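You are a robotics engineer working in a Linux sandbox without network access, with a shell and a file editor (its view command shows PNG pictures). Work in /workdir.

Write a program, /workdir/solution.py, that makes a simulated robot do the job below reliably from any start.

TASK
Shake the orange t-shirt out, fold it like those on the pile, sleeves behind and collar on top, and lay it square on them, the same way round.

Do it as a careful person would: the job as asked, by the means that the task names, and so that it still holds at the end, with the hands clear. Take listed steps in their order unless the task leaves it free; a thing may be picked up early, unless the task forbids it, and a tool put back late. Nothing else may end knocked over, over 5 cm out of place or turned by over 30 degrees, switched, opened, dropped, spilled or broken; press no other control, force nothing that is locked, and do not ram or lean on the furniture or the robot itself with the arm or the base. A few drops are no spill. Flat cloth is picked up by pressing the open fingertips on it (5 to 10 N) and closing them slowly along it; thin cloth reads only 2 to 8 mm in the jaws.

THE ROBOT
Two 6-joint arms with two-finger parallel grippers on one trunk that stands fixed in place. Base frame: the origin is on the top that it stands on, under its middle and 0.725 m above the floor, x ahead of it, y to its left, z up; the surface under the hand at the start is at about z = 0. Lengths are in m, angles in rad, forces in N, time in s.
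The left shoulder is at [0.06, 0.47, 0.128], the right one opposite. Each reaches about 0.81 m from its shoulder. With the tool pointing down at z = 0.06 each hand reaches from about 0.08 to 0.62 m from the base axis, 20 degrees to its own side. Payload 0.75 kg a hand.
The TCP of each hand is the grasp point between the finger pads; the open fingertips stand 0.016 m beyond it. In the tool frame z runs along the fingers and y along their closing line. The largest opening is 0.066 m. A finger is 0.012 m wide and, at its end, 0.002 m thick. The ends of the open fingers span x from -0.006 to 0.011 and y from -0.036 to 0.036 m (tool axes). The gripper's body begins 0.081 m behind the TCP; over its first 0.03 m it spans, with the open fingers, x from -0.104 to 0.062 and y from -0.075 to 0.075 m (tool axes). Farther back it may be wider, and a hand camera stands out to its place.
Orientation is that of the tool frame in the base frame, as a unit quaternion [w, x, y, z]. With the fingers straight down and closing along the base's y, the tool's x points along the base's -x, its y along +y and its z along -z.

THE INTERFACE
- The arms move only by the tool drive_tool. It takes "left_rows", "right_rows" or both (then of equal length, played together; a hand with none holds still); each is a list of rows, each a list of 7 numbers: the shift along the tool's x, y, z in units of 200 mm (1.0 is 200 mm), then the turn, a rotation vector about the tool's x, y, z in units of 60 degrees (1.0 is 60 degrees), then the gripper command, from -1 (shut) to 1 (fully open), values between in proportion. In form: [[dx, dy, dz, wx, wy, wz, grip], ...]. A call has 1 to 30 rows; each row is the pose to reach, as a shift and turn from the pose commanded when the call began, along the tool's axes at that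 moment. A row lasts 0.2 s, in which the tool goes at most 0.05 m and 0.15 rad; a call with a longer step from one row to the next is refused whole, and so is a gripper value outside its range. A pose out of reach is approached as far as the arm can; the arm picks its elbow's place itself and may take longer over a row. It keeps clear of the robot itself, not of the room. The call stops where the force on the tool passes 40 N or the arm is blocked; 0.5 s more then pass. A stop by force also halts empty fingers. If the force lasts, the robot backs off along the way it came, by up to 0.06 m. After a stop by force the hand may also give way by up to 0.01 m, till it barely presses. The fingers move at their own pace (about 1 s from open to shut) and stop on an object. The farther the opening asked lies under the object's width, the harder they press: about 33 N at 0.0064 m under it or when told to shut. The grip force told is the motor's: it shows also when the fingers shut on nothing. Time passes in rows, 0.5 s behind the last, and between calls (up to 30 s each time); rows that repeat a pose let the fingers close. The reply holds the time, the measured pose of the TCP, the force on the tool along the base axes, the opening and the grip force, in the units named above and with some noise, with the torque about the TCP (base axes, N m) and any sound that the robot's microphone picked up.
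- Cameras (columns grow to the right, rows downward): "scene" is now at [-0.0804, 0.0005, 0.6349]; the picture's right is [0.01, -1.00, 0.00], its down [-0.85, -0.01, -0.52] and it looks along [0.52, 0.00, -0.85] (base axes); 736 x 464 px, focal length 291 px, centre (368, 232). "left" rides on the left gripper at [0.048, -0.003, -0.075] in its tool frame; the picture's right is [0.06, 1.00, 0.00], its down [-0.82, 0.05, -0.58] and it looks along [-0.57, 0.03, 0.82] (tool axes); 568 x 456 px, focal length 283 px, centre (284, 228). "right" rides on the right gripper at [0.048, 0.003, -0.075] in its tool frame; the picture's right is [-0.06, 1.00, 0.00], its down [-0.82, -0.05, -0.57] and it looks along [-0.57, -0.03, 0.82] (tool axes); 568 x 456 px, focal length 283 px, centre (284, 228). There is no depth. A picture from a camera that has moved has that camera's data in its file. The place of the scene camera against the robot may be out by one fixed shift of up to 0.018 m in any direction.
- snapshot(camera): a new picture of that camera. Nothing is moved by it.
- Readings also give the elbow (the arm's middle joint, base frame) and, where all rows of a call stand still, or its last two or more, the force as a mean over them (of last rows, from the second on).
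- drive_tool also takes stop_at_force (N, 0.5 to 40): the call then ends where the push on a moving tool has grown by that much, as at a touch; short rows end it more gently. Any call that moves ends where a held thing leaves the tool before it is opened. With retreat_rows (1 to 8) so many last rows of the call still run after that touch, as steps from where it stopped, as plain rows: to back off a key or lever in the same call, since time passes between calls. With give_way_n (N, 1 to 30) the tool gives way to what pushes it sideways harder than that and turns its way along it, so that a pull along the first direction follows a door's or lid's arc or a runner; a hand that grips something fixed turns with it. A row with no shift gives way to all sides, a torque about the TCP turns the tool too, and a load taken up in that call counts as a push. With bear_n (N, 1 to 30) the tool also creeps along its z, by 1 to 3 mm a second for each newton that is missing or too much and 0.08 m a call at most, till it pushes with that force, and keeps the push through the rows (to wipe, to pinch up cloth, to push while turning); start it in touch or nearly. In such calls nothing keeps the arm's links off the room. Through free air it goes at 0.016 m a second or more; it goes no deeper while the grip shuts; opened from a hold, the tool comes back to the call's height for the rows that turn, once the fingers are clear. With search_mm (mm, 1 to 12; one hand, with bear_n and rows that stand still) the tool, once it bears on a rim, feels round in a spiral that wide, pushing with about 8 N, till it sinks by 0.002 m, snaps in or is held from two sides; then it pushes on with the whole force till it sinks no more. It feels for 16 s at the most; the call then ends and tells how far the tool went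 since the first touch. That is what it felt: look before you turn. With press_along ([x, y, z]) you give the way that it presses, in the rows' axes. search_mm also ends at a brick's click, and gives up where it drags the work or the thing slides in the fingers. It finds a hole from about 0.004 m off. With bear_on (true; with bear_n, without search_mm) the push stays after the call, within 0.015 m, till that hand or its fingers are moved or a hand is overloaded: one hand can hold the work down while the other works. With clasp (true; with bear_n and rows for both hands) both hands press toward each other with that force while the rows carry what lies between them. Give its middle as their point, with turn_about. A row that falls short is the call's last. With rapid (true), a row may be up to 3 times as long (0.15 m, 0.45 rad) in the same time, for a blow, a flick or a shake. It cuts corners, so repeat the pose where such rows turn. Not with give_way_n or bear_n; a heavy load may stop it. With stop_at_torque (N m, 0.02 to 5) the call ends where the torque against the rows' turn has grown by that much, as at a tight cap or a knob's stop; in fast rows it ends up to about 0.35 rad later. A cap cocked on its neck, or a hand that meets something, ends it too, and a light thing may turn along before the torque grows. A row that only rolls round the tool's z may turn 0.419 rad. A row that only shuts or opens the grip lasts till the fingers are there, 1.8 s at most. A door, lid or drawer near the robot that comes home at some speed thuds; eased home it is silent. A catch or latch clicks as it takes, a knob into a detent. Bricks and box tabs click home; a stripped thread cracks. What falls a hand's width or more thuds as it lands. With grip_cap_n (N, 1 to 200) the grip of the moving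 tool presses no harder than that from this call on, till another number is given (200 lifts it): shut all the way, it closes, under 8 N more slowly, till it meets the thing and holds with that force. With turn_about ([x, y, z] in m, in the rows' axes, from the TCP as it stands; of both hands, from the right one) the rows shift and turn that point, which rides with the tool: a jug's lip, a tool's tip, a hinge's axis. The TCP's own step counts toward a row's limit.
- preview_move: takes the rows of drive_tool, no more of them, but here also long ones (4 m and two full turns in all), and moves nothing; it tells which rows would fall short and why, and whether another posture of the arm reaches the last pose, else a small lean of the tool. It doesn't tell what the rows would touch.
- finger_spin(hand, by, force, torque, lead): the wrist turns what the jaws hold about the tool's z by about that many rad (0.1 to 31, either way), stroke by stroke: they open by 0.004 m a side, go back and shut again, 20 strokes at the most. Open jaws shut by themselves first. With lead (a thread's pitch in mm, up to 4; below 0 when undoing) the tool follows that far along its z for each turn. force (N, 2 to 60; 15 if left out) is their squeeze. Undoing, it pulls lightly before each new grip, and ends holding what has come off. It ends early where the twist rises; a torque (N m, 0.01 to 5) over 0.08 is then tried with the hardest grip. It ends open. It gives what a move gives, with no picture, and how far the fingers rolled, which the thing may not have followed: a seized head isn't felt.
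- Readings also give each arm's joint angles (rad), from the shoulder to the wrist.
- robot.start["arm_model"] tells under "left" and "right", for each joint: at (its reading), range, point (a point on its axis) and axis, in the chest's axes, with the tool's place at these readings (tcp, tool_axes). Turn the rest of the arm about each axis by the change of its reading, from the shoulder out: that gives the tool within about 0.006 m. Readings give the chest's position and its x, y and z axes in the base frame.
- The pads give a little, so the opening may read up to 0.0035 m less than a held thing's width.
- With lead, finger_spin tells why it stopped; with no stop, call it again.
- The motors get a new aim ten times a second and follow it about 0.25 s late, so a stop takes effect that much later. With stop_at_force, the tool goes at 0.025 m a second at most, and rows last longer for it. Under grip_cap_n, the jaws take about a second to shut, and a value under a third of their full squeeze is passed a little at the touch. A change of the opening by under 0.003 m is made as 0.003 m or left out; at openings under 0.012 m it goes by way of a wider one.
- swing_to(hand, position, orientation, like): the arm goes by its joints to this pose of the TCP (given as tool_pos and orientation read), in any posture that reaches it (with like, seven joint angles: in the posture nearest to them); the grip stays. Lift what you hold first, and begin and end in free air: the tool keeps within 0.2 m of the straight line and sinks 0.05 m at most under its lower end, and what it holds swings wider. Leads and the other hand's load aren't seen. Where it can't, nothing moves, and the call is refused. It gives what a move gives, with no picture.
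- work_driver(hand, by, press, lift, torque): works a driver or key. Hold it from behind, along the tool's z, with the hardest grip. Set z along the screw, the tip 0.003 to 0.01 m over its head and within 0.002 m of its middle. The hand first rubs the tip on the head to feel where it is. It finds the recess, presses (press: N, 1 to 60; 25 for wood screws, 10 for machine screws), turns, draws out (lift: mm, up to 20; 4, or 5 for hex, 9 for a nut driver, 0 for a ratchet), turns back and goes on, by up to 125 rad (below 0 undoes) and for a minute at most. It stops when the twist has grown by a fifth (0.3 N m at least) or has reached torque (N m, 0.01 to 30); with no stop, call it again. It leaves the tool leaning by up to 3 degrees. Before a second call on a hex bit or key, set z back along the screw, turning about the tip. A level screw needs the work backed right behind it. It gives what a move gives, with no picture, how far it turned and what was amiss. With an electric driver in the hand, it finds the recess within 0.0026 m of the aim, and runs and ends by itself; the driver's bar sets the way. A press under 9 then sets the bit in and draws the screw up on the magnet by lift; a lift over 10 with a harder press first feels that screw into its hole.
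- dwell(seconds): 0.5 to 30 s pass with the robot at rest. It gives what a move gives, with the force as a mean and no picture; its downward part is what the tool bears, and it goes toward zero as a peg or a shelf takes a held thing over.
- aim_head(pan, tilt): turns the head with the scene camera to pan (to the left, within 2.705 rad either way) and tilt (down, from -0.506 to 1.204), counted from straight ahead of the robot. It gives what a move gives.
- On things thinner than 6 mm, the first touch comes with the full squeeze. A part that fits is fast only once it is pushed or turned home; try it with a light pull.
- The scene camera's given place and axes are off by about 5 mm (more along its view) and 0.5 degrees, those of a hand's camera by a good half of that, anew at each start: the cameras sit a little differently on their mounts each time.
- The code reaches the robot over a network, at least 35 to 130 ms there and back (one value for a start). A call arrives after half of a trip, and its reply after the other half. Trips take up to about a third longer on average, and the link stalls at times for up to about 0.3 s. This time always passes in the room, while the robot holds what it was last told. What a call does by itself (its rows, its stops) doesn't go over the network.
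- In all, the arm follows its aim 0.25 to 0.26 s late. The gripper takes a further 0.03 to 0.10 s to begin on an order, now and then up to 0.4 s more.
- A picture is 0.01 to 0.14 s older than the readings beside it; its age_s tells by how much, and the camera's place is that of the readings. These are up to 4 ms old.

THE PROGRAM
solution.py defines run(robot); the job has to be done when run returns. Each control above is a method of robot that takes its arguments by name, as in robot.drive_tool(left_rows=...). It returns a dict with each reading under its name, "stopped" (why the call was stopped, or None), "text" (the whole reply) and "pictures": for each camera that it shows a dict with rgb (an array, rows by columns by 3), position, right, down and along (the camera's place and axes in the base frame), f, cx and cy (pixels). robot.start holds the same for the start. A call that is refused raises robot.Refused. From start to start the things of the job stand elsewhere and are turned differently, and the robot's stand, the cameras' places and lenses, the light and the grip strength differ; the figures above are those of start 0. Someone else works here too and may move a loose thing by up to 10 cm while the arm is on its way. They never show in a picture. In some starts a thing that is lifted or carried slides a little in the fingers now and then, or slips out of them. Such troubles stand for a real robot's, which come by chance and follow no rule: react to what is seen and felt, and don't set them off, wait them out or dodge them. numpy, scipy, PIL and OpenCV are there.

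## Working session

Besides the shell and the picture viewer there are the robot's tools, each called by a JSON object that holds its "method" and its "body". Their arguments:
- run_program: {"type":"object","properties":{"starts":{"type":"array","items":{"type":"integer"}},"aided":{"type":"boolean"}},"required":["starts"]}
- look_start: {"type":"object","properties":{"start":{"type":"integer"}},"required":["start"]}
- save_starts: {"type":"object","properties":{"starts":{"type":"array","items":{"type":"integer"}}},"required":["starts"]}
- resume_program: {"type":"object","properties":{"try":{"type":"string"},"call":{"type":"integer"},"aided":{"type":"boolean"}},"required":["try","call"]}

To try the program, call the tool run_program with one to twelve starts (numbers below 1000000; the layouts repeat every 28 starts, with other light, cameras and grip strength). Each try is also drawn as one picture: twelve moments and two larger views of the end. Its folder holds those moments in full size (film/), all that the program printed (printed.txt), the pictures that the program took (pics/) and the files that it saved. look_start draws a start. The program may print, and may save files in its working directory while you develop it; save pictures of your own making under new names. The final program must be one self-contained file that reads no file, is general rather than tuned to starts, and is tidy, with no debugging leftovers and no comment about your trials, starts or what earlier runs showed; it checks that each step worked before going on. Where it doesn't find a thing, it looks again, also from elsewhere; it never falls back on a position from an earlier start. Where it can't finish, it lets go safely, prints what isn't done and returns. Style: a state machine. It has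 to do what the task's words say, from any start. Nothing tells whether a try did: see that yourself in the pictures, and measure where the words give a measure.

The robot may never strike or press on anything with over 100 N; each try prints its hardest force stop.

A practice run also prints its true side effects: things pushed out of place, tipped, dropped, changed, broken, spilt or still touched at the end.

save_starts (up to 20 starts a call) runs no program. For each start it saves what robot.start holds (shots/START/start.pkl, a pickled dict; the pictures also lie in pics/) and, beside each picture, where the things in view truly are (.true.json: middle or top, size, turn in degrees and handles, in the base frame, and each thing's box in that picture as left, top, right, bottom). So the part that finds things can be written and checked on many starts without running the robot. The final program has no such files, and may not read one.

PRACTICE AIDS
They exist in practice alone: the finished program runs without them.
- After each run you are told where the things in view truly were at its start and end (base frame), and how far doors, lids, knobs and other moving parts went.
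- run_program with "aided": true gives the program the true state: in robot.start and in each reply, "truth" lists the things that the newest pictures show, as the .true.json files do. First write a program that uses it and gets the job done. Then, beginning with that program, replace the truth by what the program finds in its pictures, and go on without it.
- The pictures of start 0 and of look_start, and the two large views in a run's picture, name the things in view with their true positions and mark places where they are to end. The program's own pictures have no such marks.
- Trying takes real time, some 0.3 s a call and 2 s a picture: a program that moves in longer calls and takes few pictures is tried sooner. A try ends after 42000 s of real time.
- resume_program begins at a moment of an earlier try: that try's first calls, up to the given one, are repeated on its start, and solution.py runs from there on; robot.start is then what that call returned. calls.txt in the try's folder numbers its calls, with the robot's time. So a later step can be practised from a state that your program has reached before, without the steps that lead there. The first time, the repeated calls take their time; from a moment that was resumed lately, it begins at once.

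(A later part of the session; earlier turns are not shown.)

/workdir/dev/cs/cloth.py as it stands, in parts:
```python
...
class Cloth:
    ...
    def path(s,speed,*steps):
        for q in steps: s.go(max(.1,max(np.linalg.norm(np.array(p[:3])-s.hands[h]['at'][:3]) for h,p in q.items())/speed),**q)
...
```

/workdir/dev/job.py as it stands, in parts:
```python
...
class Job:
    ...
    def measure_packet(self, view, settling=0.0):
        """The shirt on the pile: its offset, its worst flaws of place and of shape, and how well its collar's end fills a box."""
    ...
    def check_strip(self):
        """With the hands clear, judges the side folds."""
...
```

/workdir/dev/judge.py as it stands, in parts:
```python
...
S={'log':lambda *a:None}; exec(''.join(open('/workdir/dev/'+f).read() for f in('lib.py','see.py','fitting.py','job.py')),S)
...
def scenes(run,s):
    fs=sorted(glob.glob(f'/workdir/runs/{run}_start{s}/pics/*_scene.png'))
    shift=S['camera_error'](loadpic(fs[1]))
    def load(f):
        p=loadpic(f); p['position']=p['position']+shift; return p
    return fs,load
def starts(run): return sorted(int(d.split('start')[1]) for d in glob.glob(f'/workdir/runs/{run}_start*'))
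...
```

```bash
cd /workdir/dev; cat > tagit.py <<'E'
"""tagit.py run : tags the late pictures of unaided tries by the pattern of cameras"""
import sys,os,glob,pickle
run=sys.argv[1]
for d in sorted(glob.glob(f'/workdir/runs/{run}_start*')):
    F=sorted(f for f in glob.glob(d+'/pics/*.png') if not os.path.basename(f).startswith('000'))
    cam=[os.path.basename(f).split('_')[1][0] for f in F]; n=[int(os.path.basename(f).split('_')[0]) for f in F]
    T=['?']*len(F); T[0]='survey'; c=''.join(cam)
    for i in range(len(F)):
        if c[i:i+5]=='slrlr':
            T[i:i+5]=['check_strip','gauge','gauge1','take_strip','take_strip1']
            j=i-1
            while cam[j]=='s': T[j]='fold_sides'; j-=1
            T[j-1]='take_shoulder'
            k=i+5
            if k<len(F) and n[k]-n[k-1]>=13:
                T[k]='drape'
                if k+1<len(F) and n[k+1]-n[k]>=10 and n[k+1]-n[k]<=12 and cam[k+1]=='s': T[k+1]='drape'
    T[-1]='inspect'
    pickle.dump(list(zip(T,F)),open(d+'/tags.pkl','wb'))
    print(d[-3:],' '.join(f'{t}:{k}' for t,k in zip(T,n) if t in('check_strip','drape','inspect')))
E
python3 tagit.py 041; COLS=6 RES=0.0012 python3 tg.py 041 drape pile
cat > pk.py <<'E'
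import pickle
from judge import *
run=sys.argv[1]
S['log']=lambda *a: print('   ',*[np.round(x,3) if isinstance(x,(np.ndarray,float,np.floating)) else x for x in a]) if a[0] in('PACKET','STRIP') else None
for s in starts(run):
    fs,load=scenes(run,s); j=S['Job'].__new__(S['Job']); j.pile=None
    for t,f in pickle.load(open(f'/workdir/runs/{run}_start{s}/tags.pkl','rb')):
        if t not in('survey','check_strip','drape','inspect'): continue
        v=S['View'](load(f)); print(s,t,os.path.basename(f)[:3],end='')
        if t in('survey','check_strip'): j.pile=S['find_pile'](v) or j.pile
        try:
            if t=='check_strip': j.look=lambda:v; j.check_strip()
            elif t=='survey': print()
            else: j.measure_packet(v,S['SETTLING'] if t=='drape' else 0)
        except S['Trouble'] as e: print('  trouble',e)
E
python3 pk.py 041 | cut -c1-220
```

```text
164 check_strip:80 drape:105 check_strip:168 drape:192 check_strip:266 check_strip:359 drape:381 inspect:383
165 check_strip:74 drape:99 check_strip:196 drape:219 check_strip:285 drape:308 inspect:310
166 check_strip:75 drape:100 inspect:102
167 check_strip:86 drape:111 check_strip:178 drape:201 inspect:203
168 check_strip:75 drape:100 check_strip:199 check_strip:302 drape:325 inspect:327
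169 check_strip:95 drape:121 inspect:123
170 check_strip:142 drape:167 inspect:169
171 check_strip:75 drape:100 check_strip:164 drape:187 inspect:189
172 check_strip:94 drape:119 check_strip:182 drape:205 inspect:207
173 check_strip:157 drape:180 check_strip:253 drape:277 drape:288 inspect:290
174 check_strip:75 drape:100 check_strip:176 drape:199 inspect:201
175 check_strip:90 drape:114 check_strip:180 drape:204 check_strip:263 drape:286 inspect:288
164 survey 002
164 check_strip 080    STRIP [ 0.226 -0.01 ] 62.993 [0.166 0.168 0.169 0.169 0.17  0.171 0.171 0.172 0.175] 0.437 0.008 neck 0.004 creases 0.4
164 drape 105    PACKET [-0.024  0.001  0.004 -0.007] neck -0.003 flaws 0.024 0.025 fill 0.861 0
164 check_strip 168    STRIP [ 0.226 -0.005] 63.375 [0.166 0.167 0.168 0.167 0.166 0.168 0.172 0.174 0.175] 0.433 0.006 neck -0.013 creases 0.96
164 drape 192    PACKET [-0.033 -0.004 -0.002 -0.014] neck -0.017 flaws 0.033 0.03 fill 0.884 0
164 check_strip 266    STRIP [ 0.23  -0.016] 63.999 [0.167 0.164 0.163 0.158 0.163 0.167 0.166 0.164 0.162] 0.43 0.01 neck -0.019 creases 1.08
164 check_strip 359    STRIP [ 0.229 -0.008] 64.254 [0.166 0.165 0.165 0.166 0.167 0.169 0.171 0.175 0.175] 0.438 0.005 neck 0.001 creases 0.72
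164 drape 381    PACKET [ 0.001 -0.005  0.005 -0.011] neck 0.009 flaws 0.011 0.011 fill 0.897 0
164 inspect 383    PACKET [-0.    -0.008  0.001 -0.003] neck 0.005 flaws 0.008 0.009 fill 0.934 0
165 survey 002
165 check_strip 074    STRIP [ 0.23  -0.002] 64.521 [0.157 0.16  0.16  0.161 0.163 0.166 0.166 0.167 0.168] 0.434 0.009 neck 0.001 creases 0.08
165 drape 099    PACKET [-0.01  -0.012  0.01  -0.013] neck -0.002 flaws 0.013 0.009 fill 0.876 0
165 check_strip 196    STRIP [ 0.23  -0.005] 62.904 [0.17  0.172 0.173 0.171 0.172 0.174 0.177 0.182 0.184] 0.435 0.007 neck -0.005 creases 1.36
165 drape 219    PACKET [-0.027 -0.006  0.002 -0.013] neck -0.025 flaws 0.027 0.021 fill 0.909 0
165 check_strip 285    STRIP [ 0.229 -0.006] 63.833 [0.174 0.171 0.17  0.17  0.169 0.169 0.17  0.172 0.171] 0.436 0.003 neck -0.011 creases 1.44
165 drape 308    PACKET [-0.014  0.001  0.006 -0.012] neck -0.021 flaws 0.017 0.015 fill 0.885 0
165 inspect 310    PACKET [-0.015  0.001  0.002 -0.01 ] neck -0.024 flaws 0.019 0.017 fill 0.892 0
166 survey 002
166 check_strip 075    STRIP [0.228 0.001] 62.153 [0.165 0.167 0.168 0.167 0.166 0.167 0.168 0.169 0.172] 0.434 0.007 neck -0.0 creases 0.4
166 drape 100    PACKET [-0.013  0.001 -0.001 -0.014] neck -0.01 flaws 0.014 0.014 fill 0.904 0
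166 inspect 102    PACKET [-0.014 -0.001 -0.    -0.007] neck -0.014 flaws 0.014 0.014 fill 0.911 0
167 survey 002
167 check_strip 086    STRIP [ 0.221 -0.009] 62.038 [0.167 0.169 0.168 0.169 0.169 0.17  0.174 0.177 0.18 ] 0.434 0.01 neck 0.001 creases 0.0
167 drape 111    PACKET [-0.019 -0.002 -0.004 -0.009] neck -0.012 flaws 0.019 0.017 fill 0.92 0
167 check_strip 178    STRIP [ 0.218 -0.008] 62.344 [0.167 0.168 0.167 0.167 0.166 0.168 0.169 0.17  0.171] 0.436 0.003 neck -0.004 creases 0.0
167 drape 201    PACKET [-0.006 -0.002  0.003 -0.013] neck -0.009 flaws 0.013 0.005 fill 0.922 0
167 inspect 203    PACKET [-0.01  -0.005 -0.    -0.009] neck -0.014 flaws 0.011 0.006 fill 0.927 0
168 survey 002
168 check_strip 075    STRIP [ 0.222 -0.002] 60.154 [0.164 0.164 0.165 0.165 0.165 0.163 0.163 0.163 0.165] 0.431 0.005 neck -0.005 creases 0.2
168 drape 100    PACKET [-0.013  0.004  0.003 -0.014] neck -0.006 flaws 0.014 0.017 fill 0.936 0
168 check_strip 199    STRIP [ 0.218 -0.005] 59.39 [0.185 0.184 0.181 0.18  0.182 0.183 0.182 0.18  0.176] 0.434 0.002 neck -0.013 creases 0.64
168 check_strip 302    STRIP [ 0.218 -0.001] 61.147 [0.159 0.154 0.156 0.159 0.159 0.16  0.161 0.162 0.163] 0.432 0.005 neck 0.003 creases 0.12
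168 drape 325    PACKET [ 0.003 -0.006 -0.003  0.003] neck 0.007 flaws 0.006 0.008 fill 0.911 0
168 inspect 327    PACKET [ 0.001 -0.009 -0.006 -0.006] neck 0.001 flaws 0.009 0.01 fill 0.924 0
169 survey 002
169 check_strip 095    STRIP [ 0.233 -0.004] 66.698 [0.164 0.167 0.168 0.169 0.169 0.171 0.172 0.174 0.176] 0.434 0.007 neck 0.002 creases 0.36
169 drape 121    PACKET [-0.006 -0.002  0.01  -0.007] neck -0.007 flaws 0.01 0.003 fill 0.931 0
169 inspect 123    PACKET [-0.007 -0.004  0.006 -0.002] neck -0.014 flaws 0.011 0.008 fill 0.924 0
170 survey 002
170 check_strip 142    STRIP [0.233 0.005] 63.821 [0.164 0.163 0.164 0.162 0.162 0.16  0.161 0.162 0.16 ] 0.434 0.005 neck -0.003 creases 0.0
170 drape 167    PACKET [0.008 0.015 0.    0.001] neck 0.013 flaws 0.015 0.007 fill 0.895 0
170 inspect 169    PACKET [ 0.006  0.013 -0.003 -0.005] neck 0.006 flaws 0.013 0.007 fill 0.903 0
171 survey 002
171 check_strip 075    STRIP [ 0.234 -0.002] 64.508 [0.17  0.169 0.169 0.168 0.167 0.167 0.167 0.165 0.165] 0.431 0.005 neck -0.002 creases 0.04
171 drape 100    PACKET [-0.005  0.017  0.003 -0.009] neck 0.018 flaws 0.017 0.022 fill 0.907 0
171 check_strip 164    STRIP [0.232 0.006] 63.35 [0.167 0.169 0.169 0.168 0.166 0.169 0.169 0.17  0.17 ] 0.429 0.002 neck 0.001 creases 0.0
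171 drape 187    PACKET [-0.003  0.002  0.004 -0.007] neck 0.007 flaws 0.007 0.008 fill 0.934 0
171 inspect 189    PACKET [-0.005 -0.     0.002 -0.003] neck -0.0 flaws 0.005 0.005 fill 0.94 0
172 survey 002
172 check_strip 094    STRIP [ 0.224 -0.004] 64.546 [0.154 0.158 0.16  0.16  0.161 0.161 0.161 0.161 0.159] 0.433 0.004 neck 0.003 creases 0.2
172 drape 119    PACKET [-0.017  0.001  0.003 -0.001] neck 0.002 flaws 0.017 0.018 fill 0.911 0
172 check_strip 182    STRIP [ 0.224 -0.005] 64.496 [0.167 0.169 0.171 0.168 0.168 0.168 0.167 0.167 0.162] 0.431 0.002 neck -0.006 creases 0.0
172 drape 205    PACKET [-0.011  0.003  0.001 -0.011] neck -0.01 flaws 0.011 0.013 fill 0.917 0
172 inspect 207    PACKET [-0.01   0.001 -0.001 -0.005] neck -0.016 flaws 0.013 0.011 fill 0.895 0
173 survey 002
173 check_strip 157    STRIP [ 0.232 -0.003] 62.586 [0.168 0.17  0.17  0.171 0.173 0.174 0.175 0.175 0.172] 0.434 0.003 neck -0.005 creases 0.2
173 drape 180    PACKET [-0.023  0.001  0.002 -0.008] neck 0.012 flaws 0.023 0.025 fill 0.909 0
173 check_strip 253    STRIP [ 0.235 -0.007] 64.05 [0.16  0.154 0.155 0.155 0.156 0.16  0.16  0.16  0.161] 0.431 0.017 neck -0.016 creases 1.2
173 drape 277    PACKET [-0.017 -0.008  0.002 -0.01 ] neck -0.026 flaws 0.021 0.014 fill 0.901 0
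173 drape 288    PACKET [ 0.002  0.017  0.008 -0.01 ] neck 0.003 flaws 0.017 0.015 fill 0.897 0
173 inspect 290    PACKET [ 0.001  0.014  0.004 -0.002] neck -0.004 flaws 0.014 0.012 fill 0.917 0
174 survey 002
174 check_strip 075    STRIP [ 0.231 -0.01 ] 64.61 [0.167 0.169 0.168 0.165 0.166 0.167 0.169 0.172 0.174] 0.43 0.006 neck -0.003 creases 0.12
174 drape 100    PACKET [-0.027  0.003 -0.    -0.013] neck -0.014 flaws 0.027 0.03 fill 0.88 0
174 check_strip 176    STRIP [ 0.238 -0.011] 65.438 [0.169 0.166 0.163 0.159 0.16  0.164 0.165 0.167 0.168] 0.43 0.014 neck -0.014 creases 0.28
174 drape 199    PACKET [-0.006  0.006  0.01  -0.005] neck -0.001 flaws 0.01 0.012 fill 0.907 0
174 inspect 201    PACKET [-0.003  0.005  0.008 -0.001] neck -0.005 flaws 0.008 0.008 fill 0.9 0
175 survey 002
175 check_strip 090    STRIP [ 0.227 -0.006] 64.19 [0.161 0.166 0.166 0.166 0.166 0.168 0.17  0.172 0.175] 0.433 0.008 neck 0.007 creases 0.0
175 drape 114    PACKET [-0.006 -0.002 -0.    -0.014] neck 0.013 flaws 0.014 0.017 fill 0.926 0
175 check_strip 180    STRIP [ 0.223 -0.012] 63.732 [0.169 0.171 0.17  0.17  0.168 0.168 0.166 0.165 0.162] 0.43 0.002 neck 0.006 creases 0.0
175 drape 204    PACKET [ 0.004  0.016 -0.005 -0.011] neck 0.039 flaws 0.031 0.029 fill 0.876 0
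175 check_strip 263    STRIP [ 0.23  -0.001] 64.037 [0.158 0.159 0.16  0.159 0.157 0.16  0.162 0.162 0.167] 0.434 0.011 neck 0.004 creases 0.04
175 drape 286    PACKET [-0.003  0.014 -0.004 -0.014] neck 0.024 flaws 0.019 0.019 fill 0.882 0
175 inspect 288    PACKET [-0.004  0.013 -0.006 -0.004] neck 0.022 flaws 0.017 0.018 fill 0.893 0
```

View /workdir/dev/o.png

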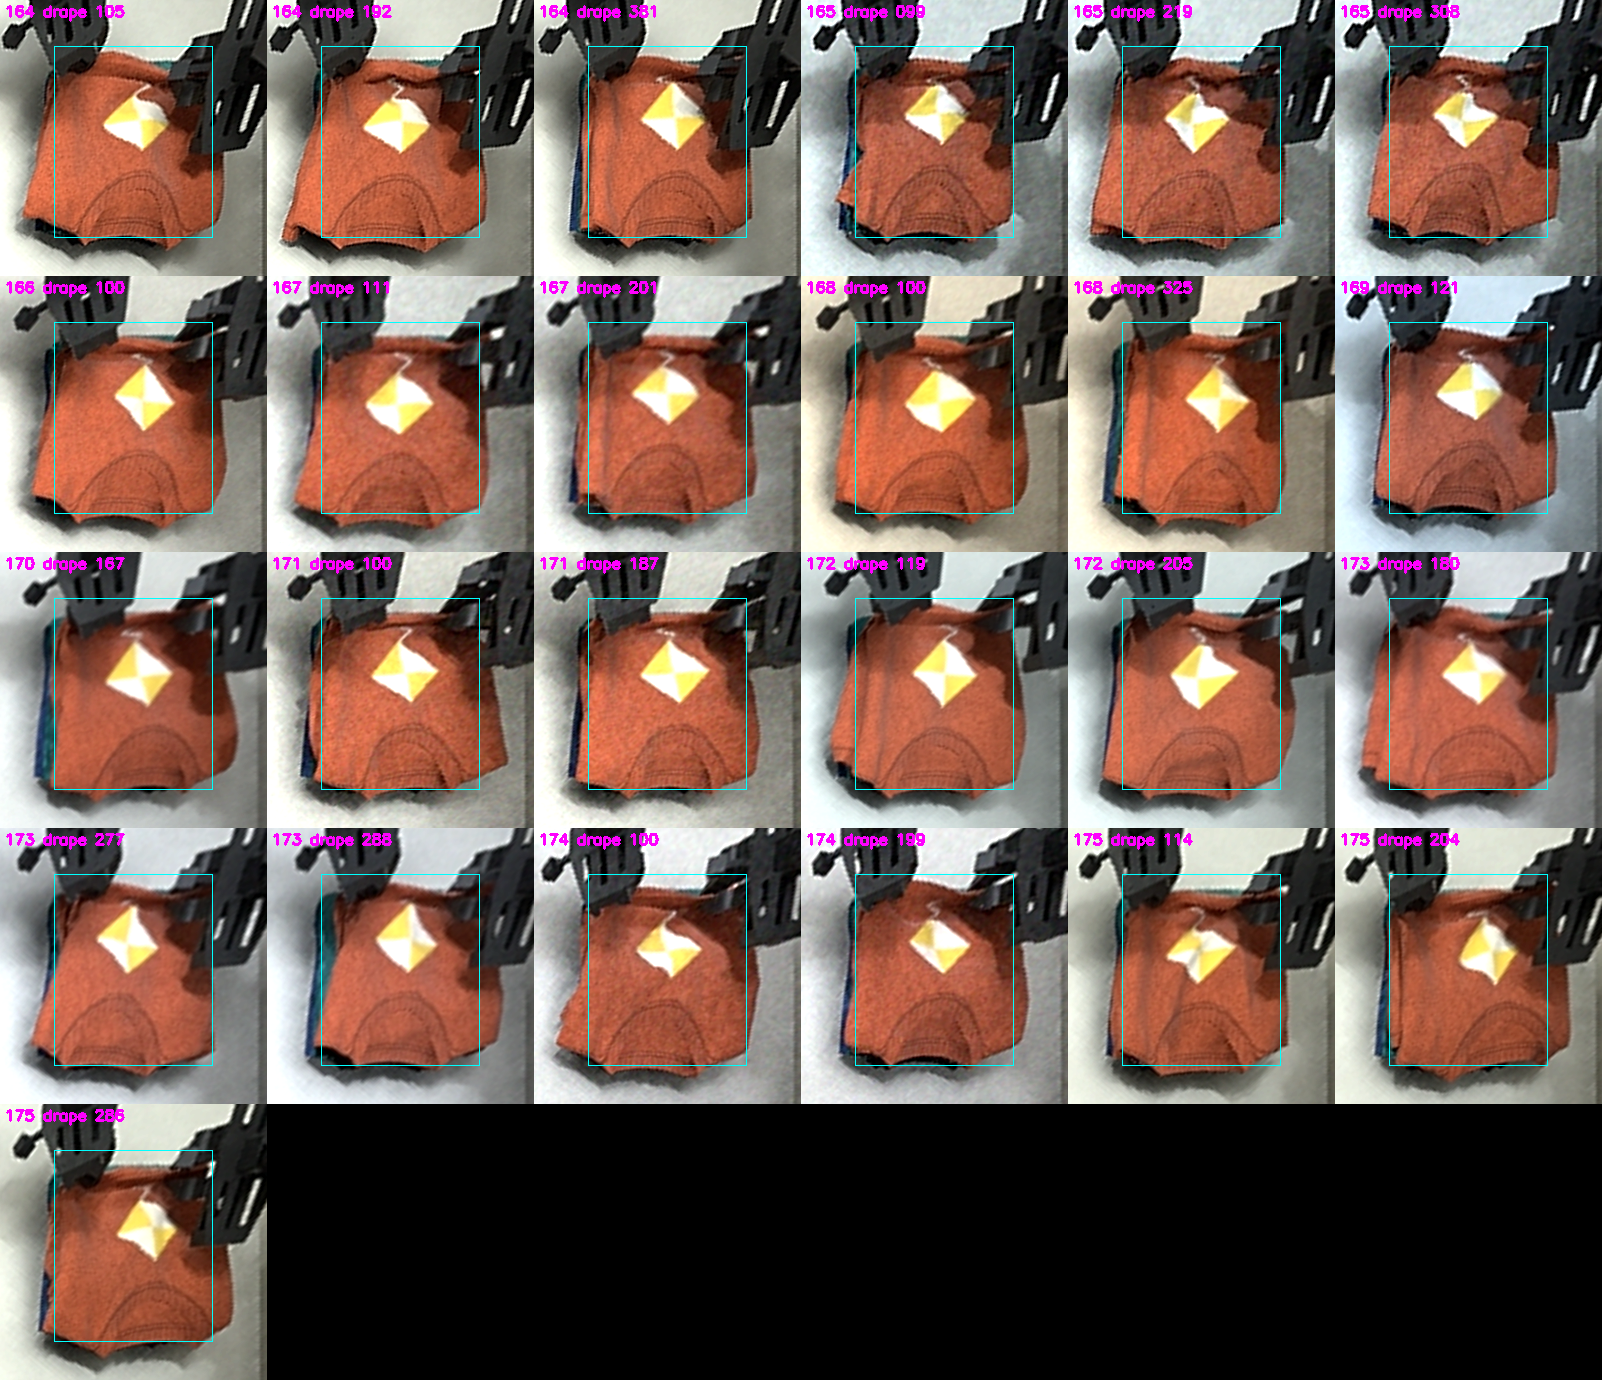

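```bash
cd /workdir/dev; diff job_030.py job_041.py; python3 pk.py 030 | grep -v survey | cut -c1-200; cat x4.py prep.py resume_data.py xv.py | cut -c1-260; cat /workdir/shots/166/pics/000_scene.true.json | head -c 1800
```

```text
14a15
> STRIP_STRETCH = 0.013   # and part by this much as they rise, which pulls the fold straight
23a25,27
> # The way of the fold over the pile: the place along it, the height, and the part of the bow.
> DRAPE_PATH = ((-0.15, 0.275, 0.0), (-0.135, 0.252, 0.0), (-0.1, 0.219, 0.12), (-0.065, 0.185, 0.25),
>               (-0.022, 0.148, 0.45), (0.02, 0.112, 0.65), (0.054, 0.085, 0.83), (0.088, 0.06, 1.0))
51d54
<     """The poses to ask for; their heights stay, for a pinch finds the table by touch."""
254,255c257
<         poses = abreast(self.aim, self.span + 0.006, s, z, DRAPE_LEANS, lean)
<         return {h: q.moved(-self.pile_errors[h]) for h, q in poses.items()}
---
>         return corrected(abreast(self.aim, self.span, s, z, DRAPE_LEANS, lean), self.pile_errors)
438c440
<         """Sees where the pile stands now, and sights it from the way that the hands are to take over it."""
---
>         """Sees where the pile stands now, and sights it from where the hands are to let go."""
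444c446
<         self.aim = Frame(self.pile.frame.xy(-0.003, -0.009), self.pile.frame.yaw)
---
>         self.aim = Frame(self.pile.frame.xy(0, -0.009), self.pile.frame.yaw + R(2))
446,450c448,451
<         sightings = [self.sight(abreast(self.aim, 0.1, s, z, DRAPE_LEANS, part * DRAPE_BOW), shape, TEAL)
<                      for s, z, part in ((0.02, 0.13, 0.65), (0.1, 0.1, 1.0))]
<         errors = np.mean([[sighting[h] for h in HANDS] for sighting in sightings], axis=0)
<         self.pile_errors = dict(zip(HANDS, errors - errors[:, 2].mean() * UP))
<         log('GAUGE', *(1e3 * np.append(self.aim.axes() @ e[:2], e[2]) for e in self.pile_errors.values()))  #dev
---
>         errors = self.sight(abreast(self.aim, 0.1, 0.1, 0.1, DRAPE_LEANS, DRAPE_BOW), shape, TEAL)
>         log('GAUGE', *(1e3 * self.aim.axes() @ e for e in errors.values()))  #dev
>         across, along = self.aim.axes()     # only the right hand looks down steeply enough to tell its place across the pile
>         self.pile_errors = {h: (errors['right'] @ across) * across + (errors[h] @ along) * along for h in HANDS}
476,477c477,478
<         log('HOLDS', *(1e3 * spot.local(self.arms.measured(h).tips() + errors[h]) for h in HANDS))  #dev
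<         self.span += 0.01   # the hands part as they rise, which pulls the fold straight
---
>         log('HOLDS', *(1e3 * spot.local(self.arms.measured(h).tips()[:2] + errors[h]) for h in HANDS))  #dev
>         self.span += STRIP_STRETCH
488,489c489,490
<         arms.move(speed=0.2, **self.over_pile(-0.145, 0.29))
<         for s, z, part in ((-0.135, 0.252, 0.0), (-0.065, 0.185, 0.25), (0.02, 0.112, 0.65), (0.088, 0.058, 1.0)):
---
>         arms.move(speed=0.2, **self.over_pile(-0.16, 0.295))
>         for s, z, part in DRAPE_PATH:
491,492c492,493
<             log('AT', *(np.append(self.aim.local(arms.measured(h).tips() + self.pile_errors[h]), arms.measured(h).tips()[2] + self.pile_errors[h][2]) for h in HANDS), self.span)  #dev
<             if z > 0.25 and not self.repeats: self.peek('ready')  #dev
---
>             log('AT', *(np.append(self.aim.local(arms.measured(h).tips()[:2] + self.pile_errors[h]), arms.measured(h).tips()[2]) for h in HANDS), self.span)  #dev
>             if z == 0.252 and not self.repeats: self.peek('ready')  #dev
511a513
>         log('CREASE', 1e4 * creases)  #dev
152 check_strip 076    STRIP [ 0.229 -0.006] 62.688 [0.168 0.169 0.171 0.171 0.17  0.169 0.169 0.171 0.173] 0.437 0.004 neck -0.0 creases 0.0
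152 drape 100    PACKET [-0.019  0.01   0.006  0.002] neck -0.017 flaws 0.019 0.029 fill 0.889 0
152 check_strip 165    STRIP [ 0.228 -0.002] 63.12 [0.164 0.167 0.168 0.169 0.168 0.167 0.167 0.167 0.168] 0.434 0.003 neck -0.0 creases 0.12
152 drape 187    PACKET [-0.005  0.004  0.011 -0.   ] neck -0.002 flaws 0.011 0.009 fill 0.904 0
152 inspect 189    PACKET [0.005 0.008 0.013 0.003] neck -0.0 flaws 0.013 0.007 fill 0.907 0
153 check_strip 078    STRIP [ 0.228 -0.008] 61.121 [0.165 0.166 0.164 0.161 0.16  0.161 0.162 0.165 0.168] 0.431 0.01 neck -0.003 creases 0.0
153 drape 102    PACKET [-0.     0.007  0.013  0.011] neck 0.009 flaws 0.013 0.007 fill 0.919 0
153 inspect 104    PACKET [0.005 0.009 0.013 0.006] neck 0.02 flaws 0.016 0.013 fill 0.884 0
154 check_strip 082    STRIP [0.242 0.01 ] 65.514 [0.172 0.175 0.174 0.175 0.177 0.177 0.18  0.179 0.178] 0.432 0.003 neck -0.003 creases 0.0
154 drape 107    PACKET [-0.004  0.014  0.012  0.007] neck -0.005 flaws 0.014 0.017 fill 0.939 0
154 check_strip 171    STRIP [ 0.233 -0.008] 64.508 [0.164 0.167 0.168 0.168 0.168 0.167 0.169 0.171 0.172] 0.431 0.003 neck -0.01 creases 0.0
154 drape 193    PACKET [-0.004  0.008 -0.005  0.   ] neck 0.031 flaws 0.025 0.029 fill 0.867 0
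154 check_strip 255    STRIP [ 0.233 -0.012] 65.221 [0.161 0.163 0.167 0.17  0.171 0.173 0.174 0.175 0.176] 0.428 0.007 neck 0.002 creases 0.0
155 check_strip 083    STRIP [ 0.228 -0.006] 64.165 [0.17  0.173 0.173 0.171 0.17  0.172 0.17  0.17  0.171] 0.432 0.002 neck 0.005 creases 0.0
155 drape 107    PACKET [-0.     0.     0.01   0.009] neck 0.008 flaws 0.01 0.007 fill 0.926 0
155 inspect 109    PACKET [0.001 0.003 0.01  0.003] neck 0.011 flaws 0.01 0.009 fill 0.915 0
156 check_strip 075    STRIP [ 0.229 -0.   ] 63.77 [0.157 0.158 0.158 0.159 0.159 0.16  0.161 0.164 0.163] 0.432 0.005 neck -0.001 creases 0.16
156 drape 099    PACKET [ 0.013 -0.002  0.006 -0.009] neck 0.017 flaws 0.013 0.015 fill 0.907 0
156 inspect 101    PACKET [ 0.013 -0.003  0.005 -0.002] neck 0.015 flaws 0.013 0.016 fill 0.909 0
157 check_strip 082    STRIP [ 0.232 -0.009] 63.974 [0.167 0.17  0.172 0.173 0.174 0.175 0.175 0.173 0.172] 0.433 0.005 neck -0.002 creases 0.0
157 drape 106    PACKET [ 0.011  0.018  0.005 -0.006] neck 0.028 flaws 0.023 0.014 fill 0.893 0
157 drape 113    PACKET [-0.009 -0.002  0.002 -0.003] neck 0.003 flaws 0.009 0.008 fill 0.896 0
157 inspect 115    PACKET [-0.01  -0.005  0.005  0.003] neck 0.006 flaws 0.01 0.013 fill 0.878 0
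158 check_strip 073    STRIP [ 0.23  -0.001] 64.419 [0.167 0.162 0.159 0.16  0.16  0.163 0.163 0.161 0.162] 0.431 0.01 neck -0.013 creases 0.24
158 drape 097    PACKET [ 0.013  0.001 -0.003 -0.01 ] neck -0.001 flaws 0.013 0.012 fill 0.932 0
158 inspect 099    PACKET [0.016 0.001 0.001 0.001] neck 0.0 flaws 0.016 0.014 fill 0.949 0
159 check_strip 082    STRIP [ 0.228 -0.01 ] 61.784 [0.172 0.167 0.164 0.161 0.163 0.168 0.172 0.175 0.176] 0.427 0.013 neck -0.014 creases 3.0
159 drape 105    PACKET [-0.006  0.001  0.018  0.001] neck -0.022 flaws 0.018 0.019 fill 0.905 0
159 check_strip 191    STRIP [ 0.229 -0.007] 62.064 [0.17  0.167 0.168 0.167 0.166 0.168 0.169 0.171 0.173] 0.429 0.009 neck -0.008 creases 2.76
159 drape 213    PACKET [ 0.004 -0.005  0.011  0.005] neck -0.015 flaws 0.012 0.014 fill 0.885 0
159 inspect 215    PACKET [ 0.004 -0.004  0.015  0.006] neck -0.009 flaws 0.015 0.009 fill 0.892 0
161 check_strip 079    STRIP [ 0.226 -0.009] 62.879 [0.167 0.167 0.166 0.166 0.165 0.165 0.164 0.165 0.165] 0.438 0.008 neck -0.006 creases 0.52
161 drape 103    PACKET [-0.011 -0.008  0.006  0.002] neck -0.019 flaws 0.015 0.009 fill 0.872 0
162 check_strip 079    STRIP [ 0.232 -0.015] 64.903 [0.167 0.17  0.17  0.169 0.168 0.168 0.169 0.169 0.167] 0.433 0.006 neck -0.007 creases 0.0
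162 drape 103    PACKET [-0.004  0.006  0.01  -0.001] neck 0.001 flaws 0.01 0.01 fill 0.92 0
162 inspect 105    PACKET [-0.004  0.006  0.014  0.002] neck 0.0 flaws 0.014 0.01 fill 0.92 0
163 check_strip 075    STRIP [ 0.228 -0.006] 63.095 [0.16  0.161 0.162 0.161 0.163 0.165 0.166 0.167 0.168] 0.43 0.014 neck -0.014 creases 2.28
163 drape 099    PACKET [-0.008 -0.009  0.009  0.006] neck -0.021 flaws 0.016 0.012 fill 0.877 0
163 drape 107    PACKET [ 0.009  0.012  0.009 -0.001] neck -0.004 flaws 0.012 0.015 fill 0.921 0
163 inspect 109    PACKET [ 0.011  0.011  0.006 -0.003] neck -0.007 flaws 0.011 0.018 fill 0.907 0


def run(robot):
    sid, mounts, cam = RESUME[min(RESUME, key=lambda t: abs(t - robot.start['clock']))]
    globals()['MOUNTS'] = mounts
    robot = dev_start(robot); log('SID', sid, PLAN)
    globals().update(PLAN); globals()['PATIENCE'] = 0; globals()['FUSSY_TIME'] = 1e-3
    job = Job(robot); robot.arms = job.arms
    job.camera_shift = np.array(cam); job.arms.pose = dict(PARKED); job.arms.opening = dict.fromkeys(HANDS, 0.024)
    state = job.check_strip
    while state and state != job.give_up:
        state = job.step(state)
    _LOG.flush()
    print(''.join(l for l in open('log.txt') if l.startswith(('SID','GAUGE','ERRORS','HOLDS','PACKET','THIN','AT','CREASE'))))
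"""prep.py RUN : data for resuming that run's tries just before each check_strip picture"""
import sys,pickle,glob,os,numpy as np
from util import loadpic
S={'log':lambda *a:None}; exec(''.join(open(f).read() for f in('lib.py','see.py','fitting.py','job.py')),S)
class Rb: pass
run=sys.argv[1]; out={}
for d in sorted(glob.glob(f'/workdir/runs/{run}_start*')):
    s=int(d.split('start')[1]); r=Rb(); r.start=pickle.load(open(f'/workdir/shots/{s}/start.pkl','rb')); j=S['Job'](r)
    fs=sorted(f for f in glob.glob(d+'/pics/*.png') if not os.path.basename(f).startswith('000'))
    cam=S['camera_error'](loadpic(fs[0]))
    calls=[l.split() for l in open(d+'/calls.txt') if l[0].isdigit()]; snaps=[i for i,c in enumerate(calls) if 'snapshot' in c]
    for k,f in enumerate(fs[:-6]):
        if [os.path.basename(x)[4:-4] for x in fs[k:k+7]]==['scene','left','right','left','right','left','right']:
            c=calls[snaps[k]-1]; print(s,'call',c[0],'t',c[1],os.path.basename(f))
            out[float(c[1])]=(s,{h:m.round(5).tolist() for h,m in j.mounts.items()},cam.round(5).tolist())
open('resume_data.py','w').write('\nRESUME='+repr(out)+'\n')

RESUME={114.8: (152, {'left': [0.00107, 0.00347, 0.0008], 'right': [0.00293, 0.00133, -0.00293]}, [0.004, -0.002, 0.001]), 264.9: (152, {'left': [0.00107, 0.00347, 0.0008], 'right': [0.00293, 0.00133, -0.00293]}, [0.004, -0.002, 0.001]), 132.3: (153, {'left': 
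"""xv.py dir,dir,... [cols] : last scene pictures (K of them) of resumed tries, rectified on the pile"""
import pickle
from judge import *
exec(open('/workdir/dev/resume_data.py').read()); CAM={s:c for s,m,c in RESUME.values()}
ims=[]; K=int(os.environ.get('K',1))
for d in sys.argv[1].split(','):
    d=glob.glob(f'/workdir/runs/{d}*')[0]; s=int(d.split('start')[1]); fs=sorted(glob.glob(d+'/pics/*_scene.png'))
    def load(f):
        p=loadpic(f); p['position']=p['position']+CAM[s]; return p
    pile=next(q for q in (S['find_pile'](S['View'](load(f))) for f in fs[::-1]) if q)
    for f in fs[-K:]:
        res=float(os.environ.get('RES',.001)); box=((-.15,.15),(-.15,.16)); r=(.0945,.1145)
        im,A=rect(load(f),pile.frame.origin,pile.frame.yaw,.06,box,res); q=lambda t,s_:(int((t-box[0][0])/res),int((box[1][1]-s_)/res))
        cv2.rectangle(im,q(-r[0],r[1]),q(r[0],-r[1]),(255,255,0),1); cv2.putText(im,os.path.basename(d).replace('_start',' '),(4,16),0,.55,(255,0,255),2); ims.append(im)
grid(ims,int(sys.argv[2]) if len(sys.argv)>2 else 6)
{"time_s": 0.0, "things": [{"name": "orange t-shirt", "centre": [0.125, 0.132, 0.03], "corners": [[0.134, 0.231, 0.035], [0.025, 0.138, 0.05], [0.167, 0.011, 0.018], [0.229, 0.163, 0.002]], "top_z": 0.078, "own_corners": [[0.16, 0.141, 0.002], [0.184, 0.087, 0.002], [0.179, 0.129, 0.023], [0.096, 0.114, 0.001]], "lies_open": 0.21, "neck": [0.131, 0.061, 0.003], "box": [275, 186, 400, 283]}]}
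```

```bash
cd /workdir/dev; python3 tagit.py 030 >/dev/null; sed -i "s/if c\[i:i+5\]=='slrlr':/m=7 if c[i:i+7]=='slrlrlr' else 5\n        if c[i:i+5]=='slrlr':/; s/T\[i:i+5\]=\['check_strip','gauge','gauge1','take_strip','take_strip1'\]/T[i:i+m]=['check_strip']+['gauge']*(m-3)+['take_strip','take_strip1']/; s/k=i+5/k=i+m/; s/>=13:/>=(13 if m==5 else 9):/" tagit.py; python3 tagit.py 030; RES=0.0008 python3 judge.py 030
```

```text
152 check_strip:76 drape:100 check_strip:165 drape:187 inspect:189
153 check_strip:78 drape:102 inspect:104
154 check_strip:82 drape:107 check_strip:171 drape:193 check_strip:255 drape:277 inspect:279
155 check_strip:83 drape:107 inspect:109
156 check_strip:75 drape:99 inspect:101
157 check_strip:82 drape:106 inspect:115
158 check_strip:73 drape:97 inspect:99
159 check_strip:82 drape:105 check_strip:191 drape:213 inspect:215
160 check_strip:87 drape:111 check_strip:199 drape:221 inspect:223
161 check_strip:79 drape:103 check_strip:271 drape:293 check_strip:374 drape:395 inspect:397
162 check_strip:79 drape:103 inspect:105
163 check_strip:75 drape:99 inspect:109
152 pile [ 0.512 -0.101] 44.6 0.192 0.217 box [[-91, 104], [-101, 117]] neck -0 flaws 0.0129 0.0065 fill 0.907 crease 1.2
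153 pile [ 0.481 -0.058] 44.8 0.192 0.218 box [[-90, 105], [-102, 121]] neck 20 flaws 0.0159 0.0126 fill 0.884 crease 4.0
154 pile [ 0.483 -0.13 ] 44.3 0.195 0.218 box [[-99, 109], [-103, 121]] neck 16 flaws 0.0130 0.0131 fill 0.895 crease 2.2
155 pile [ 0.481 -0.129] 45.3 0.192 0.217 box [[-95, 99], [-105, 117]] neck 11 flaws 0.0100 0.0086 fill 0.915 crease 5.0
156 pile [ 0.481 -0.129] 45.1 0.194 0.216 box [[-84, 94], [-109, 112]] neck 15 flaws 0.0130 0.0158 fill 0.909 crease 1.4
157 pile [ 0.483 -0.13 ] 45.2 0.193 0.217 box [[-107, 91], [-110, 118]] neck 6 flaws 0.0100 0.0133 fill 0.878 crease 0.3
158 pile [ 0.484 -0.127] 45.2 0.197 0.217 box [[-83, 100], [-113, 115]] neck 0 flaws 0.0158 0.0143 fill 0.949 crease 2.4
159 pile [ 0.484 -0.058] 45.1 0.192 0.219 box [[-92, 92], [-101, 121]] neck -9 flaws 0.0150 0.0093 fill 0.892 crease 0.4
160 pile [ 0.481 -0.13 ] 45.1 0.194 0.217 box [[-103, 98], [-107, 115]] neck 17 flaws 0.0135 0.0190 fill 0.883 crease 1.4
161 pile [ 0.49  -0.055] 45.2 0.197 0.22 box [[-102, 89], [-108, 116]] neck -18 flaws 0.0147 0.0122 fill 0.893 crease 0.0
162 pile [ 0.485 -0.128] 44.9 0.195 0.219 box [[-102, 103], [-102, 118]] neck 0 flaws 0.0141 0.0099 fill 0.920 crease 0.9
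163 pile [ 0.481 -0.13 ] 44.9 0.194 0.216 box [[-85, 108], [-108, 111]] neck -7 flaws 0.0114 0.0184 fill 0.907 crease 0.1
```

View /workdir/dev/o.png

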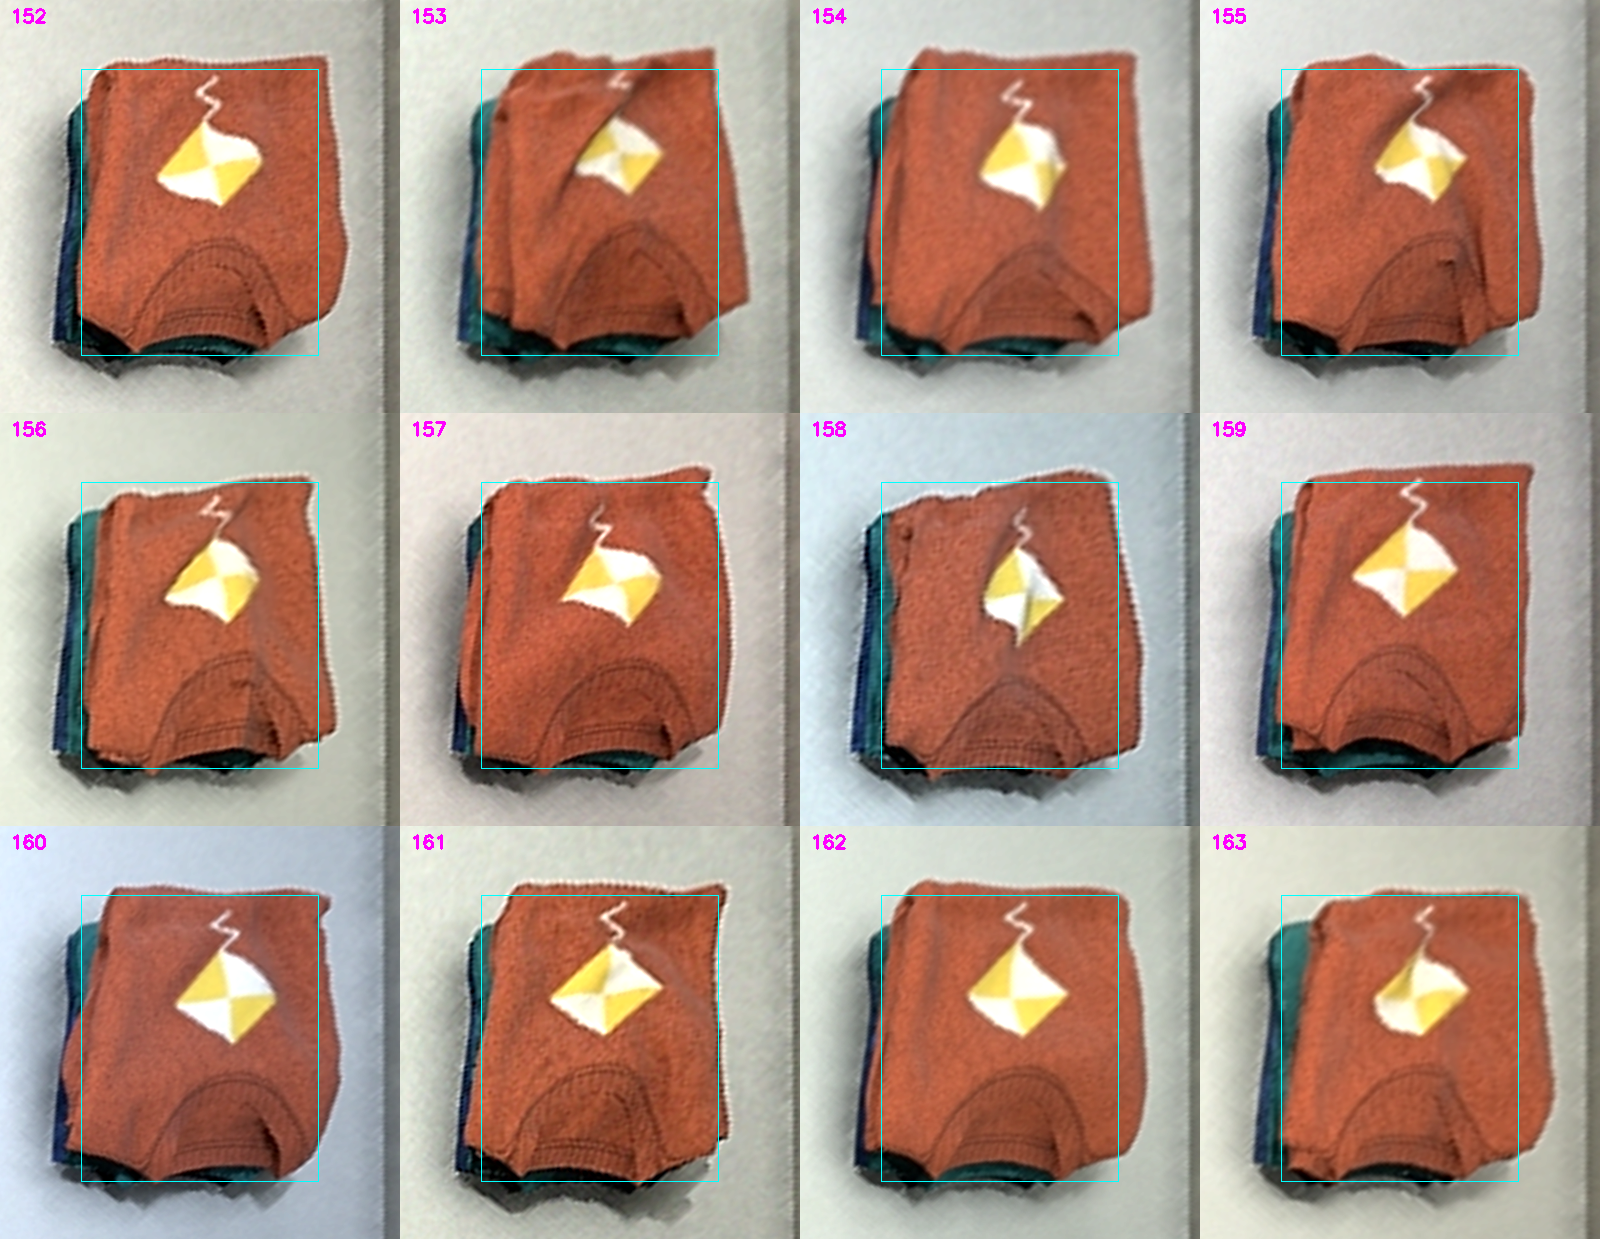

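```bash
cd /workdir/runs; ls -la 041_start167/film; python3 -c "
from PIL import Image; print(Image.open('041_start167/film.png').size)"
```

```text
total 2532
drwxr-xr-x 2 agent agent   4096 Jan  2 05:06 .
drwxr-xr-x 4 agent agent   4096 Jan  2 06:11 ..
-rw-r--r-- 1 agent agent 233168 Jan  1  1970 00_0s.png
-rw-r--r-- 1 agent agent 191366 Jan  1  1970 01_24s.png
-rw-r--r-- 1 agent agent 200472 Jan  1  1970 02_39s.png
-rw-r--r-- 1 agent agent 229816 Jan  1  1970 03_66s.png
-rw-r--r-- 1 agent agent 192335 Jan  1  1970 04_98s.png
-rw-r--r-- 1 agent agent 200132 Jan  1  1970 05_128s.png
-rw-r--r-- 1 agent agent 227734 Jan  1  1970 06_165s.png
-rw-r--r-- 1 agent agent 222724 Jan  1  1970 07_192s.png
-rw-r--r-- 1 agent agent 228987 Jan  1  1970 08_227s.png
-rw-r--r-- 1 agent agent 224440 Jan  1  1970 09_284s.png
-rw-r--r-- 1 agent agent 194528 Jan  1  1970 10_306s.png
-rw-r--r-- 1 agent agent 224321 Jan  1  1970 11_327s.png
(1280, 1000)
```

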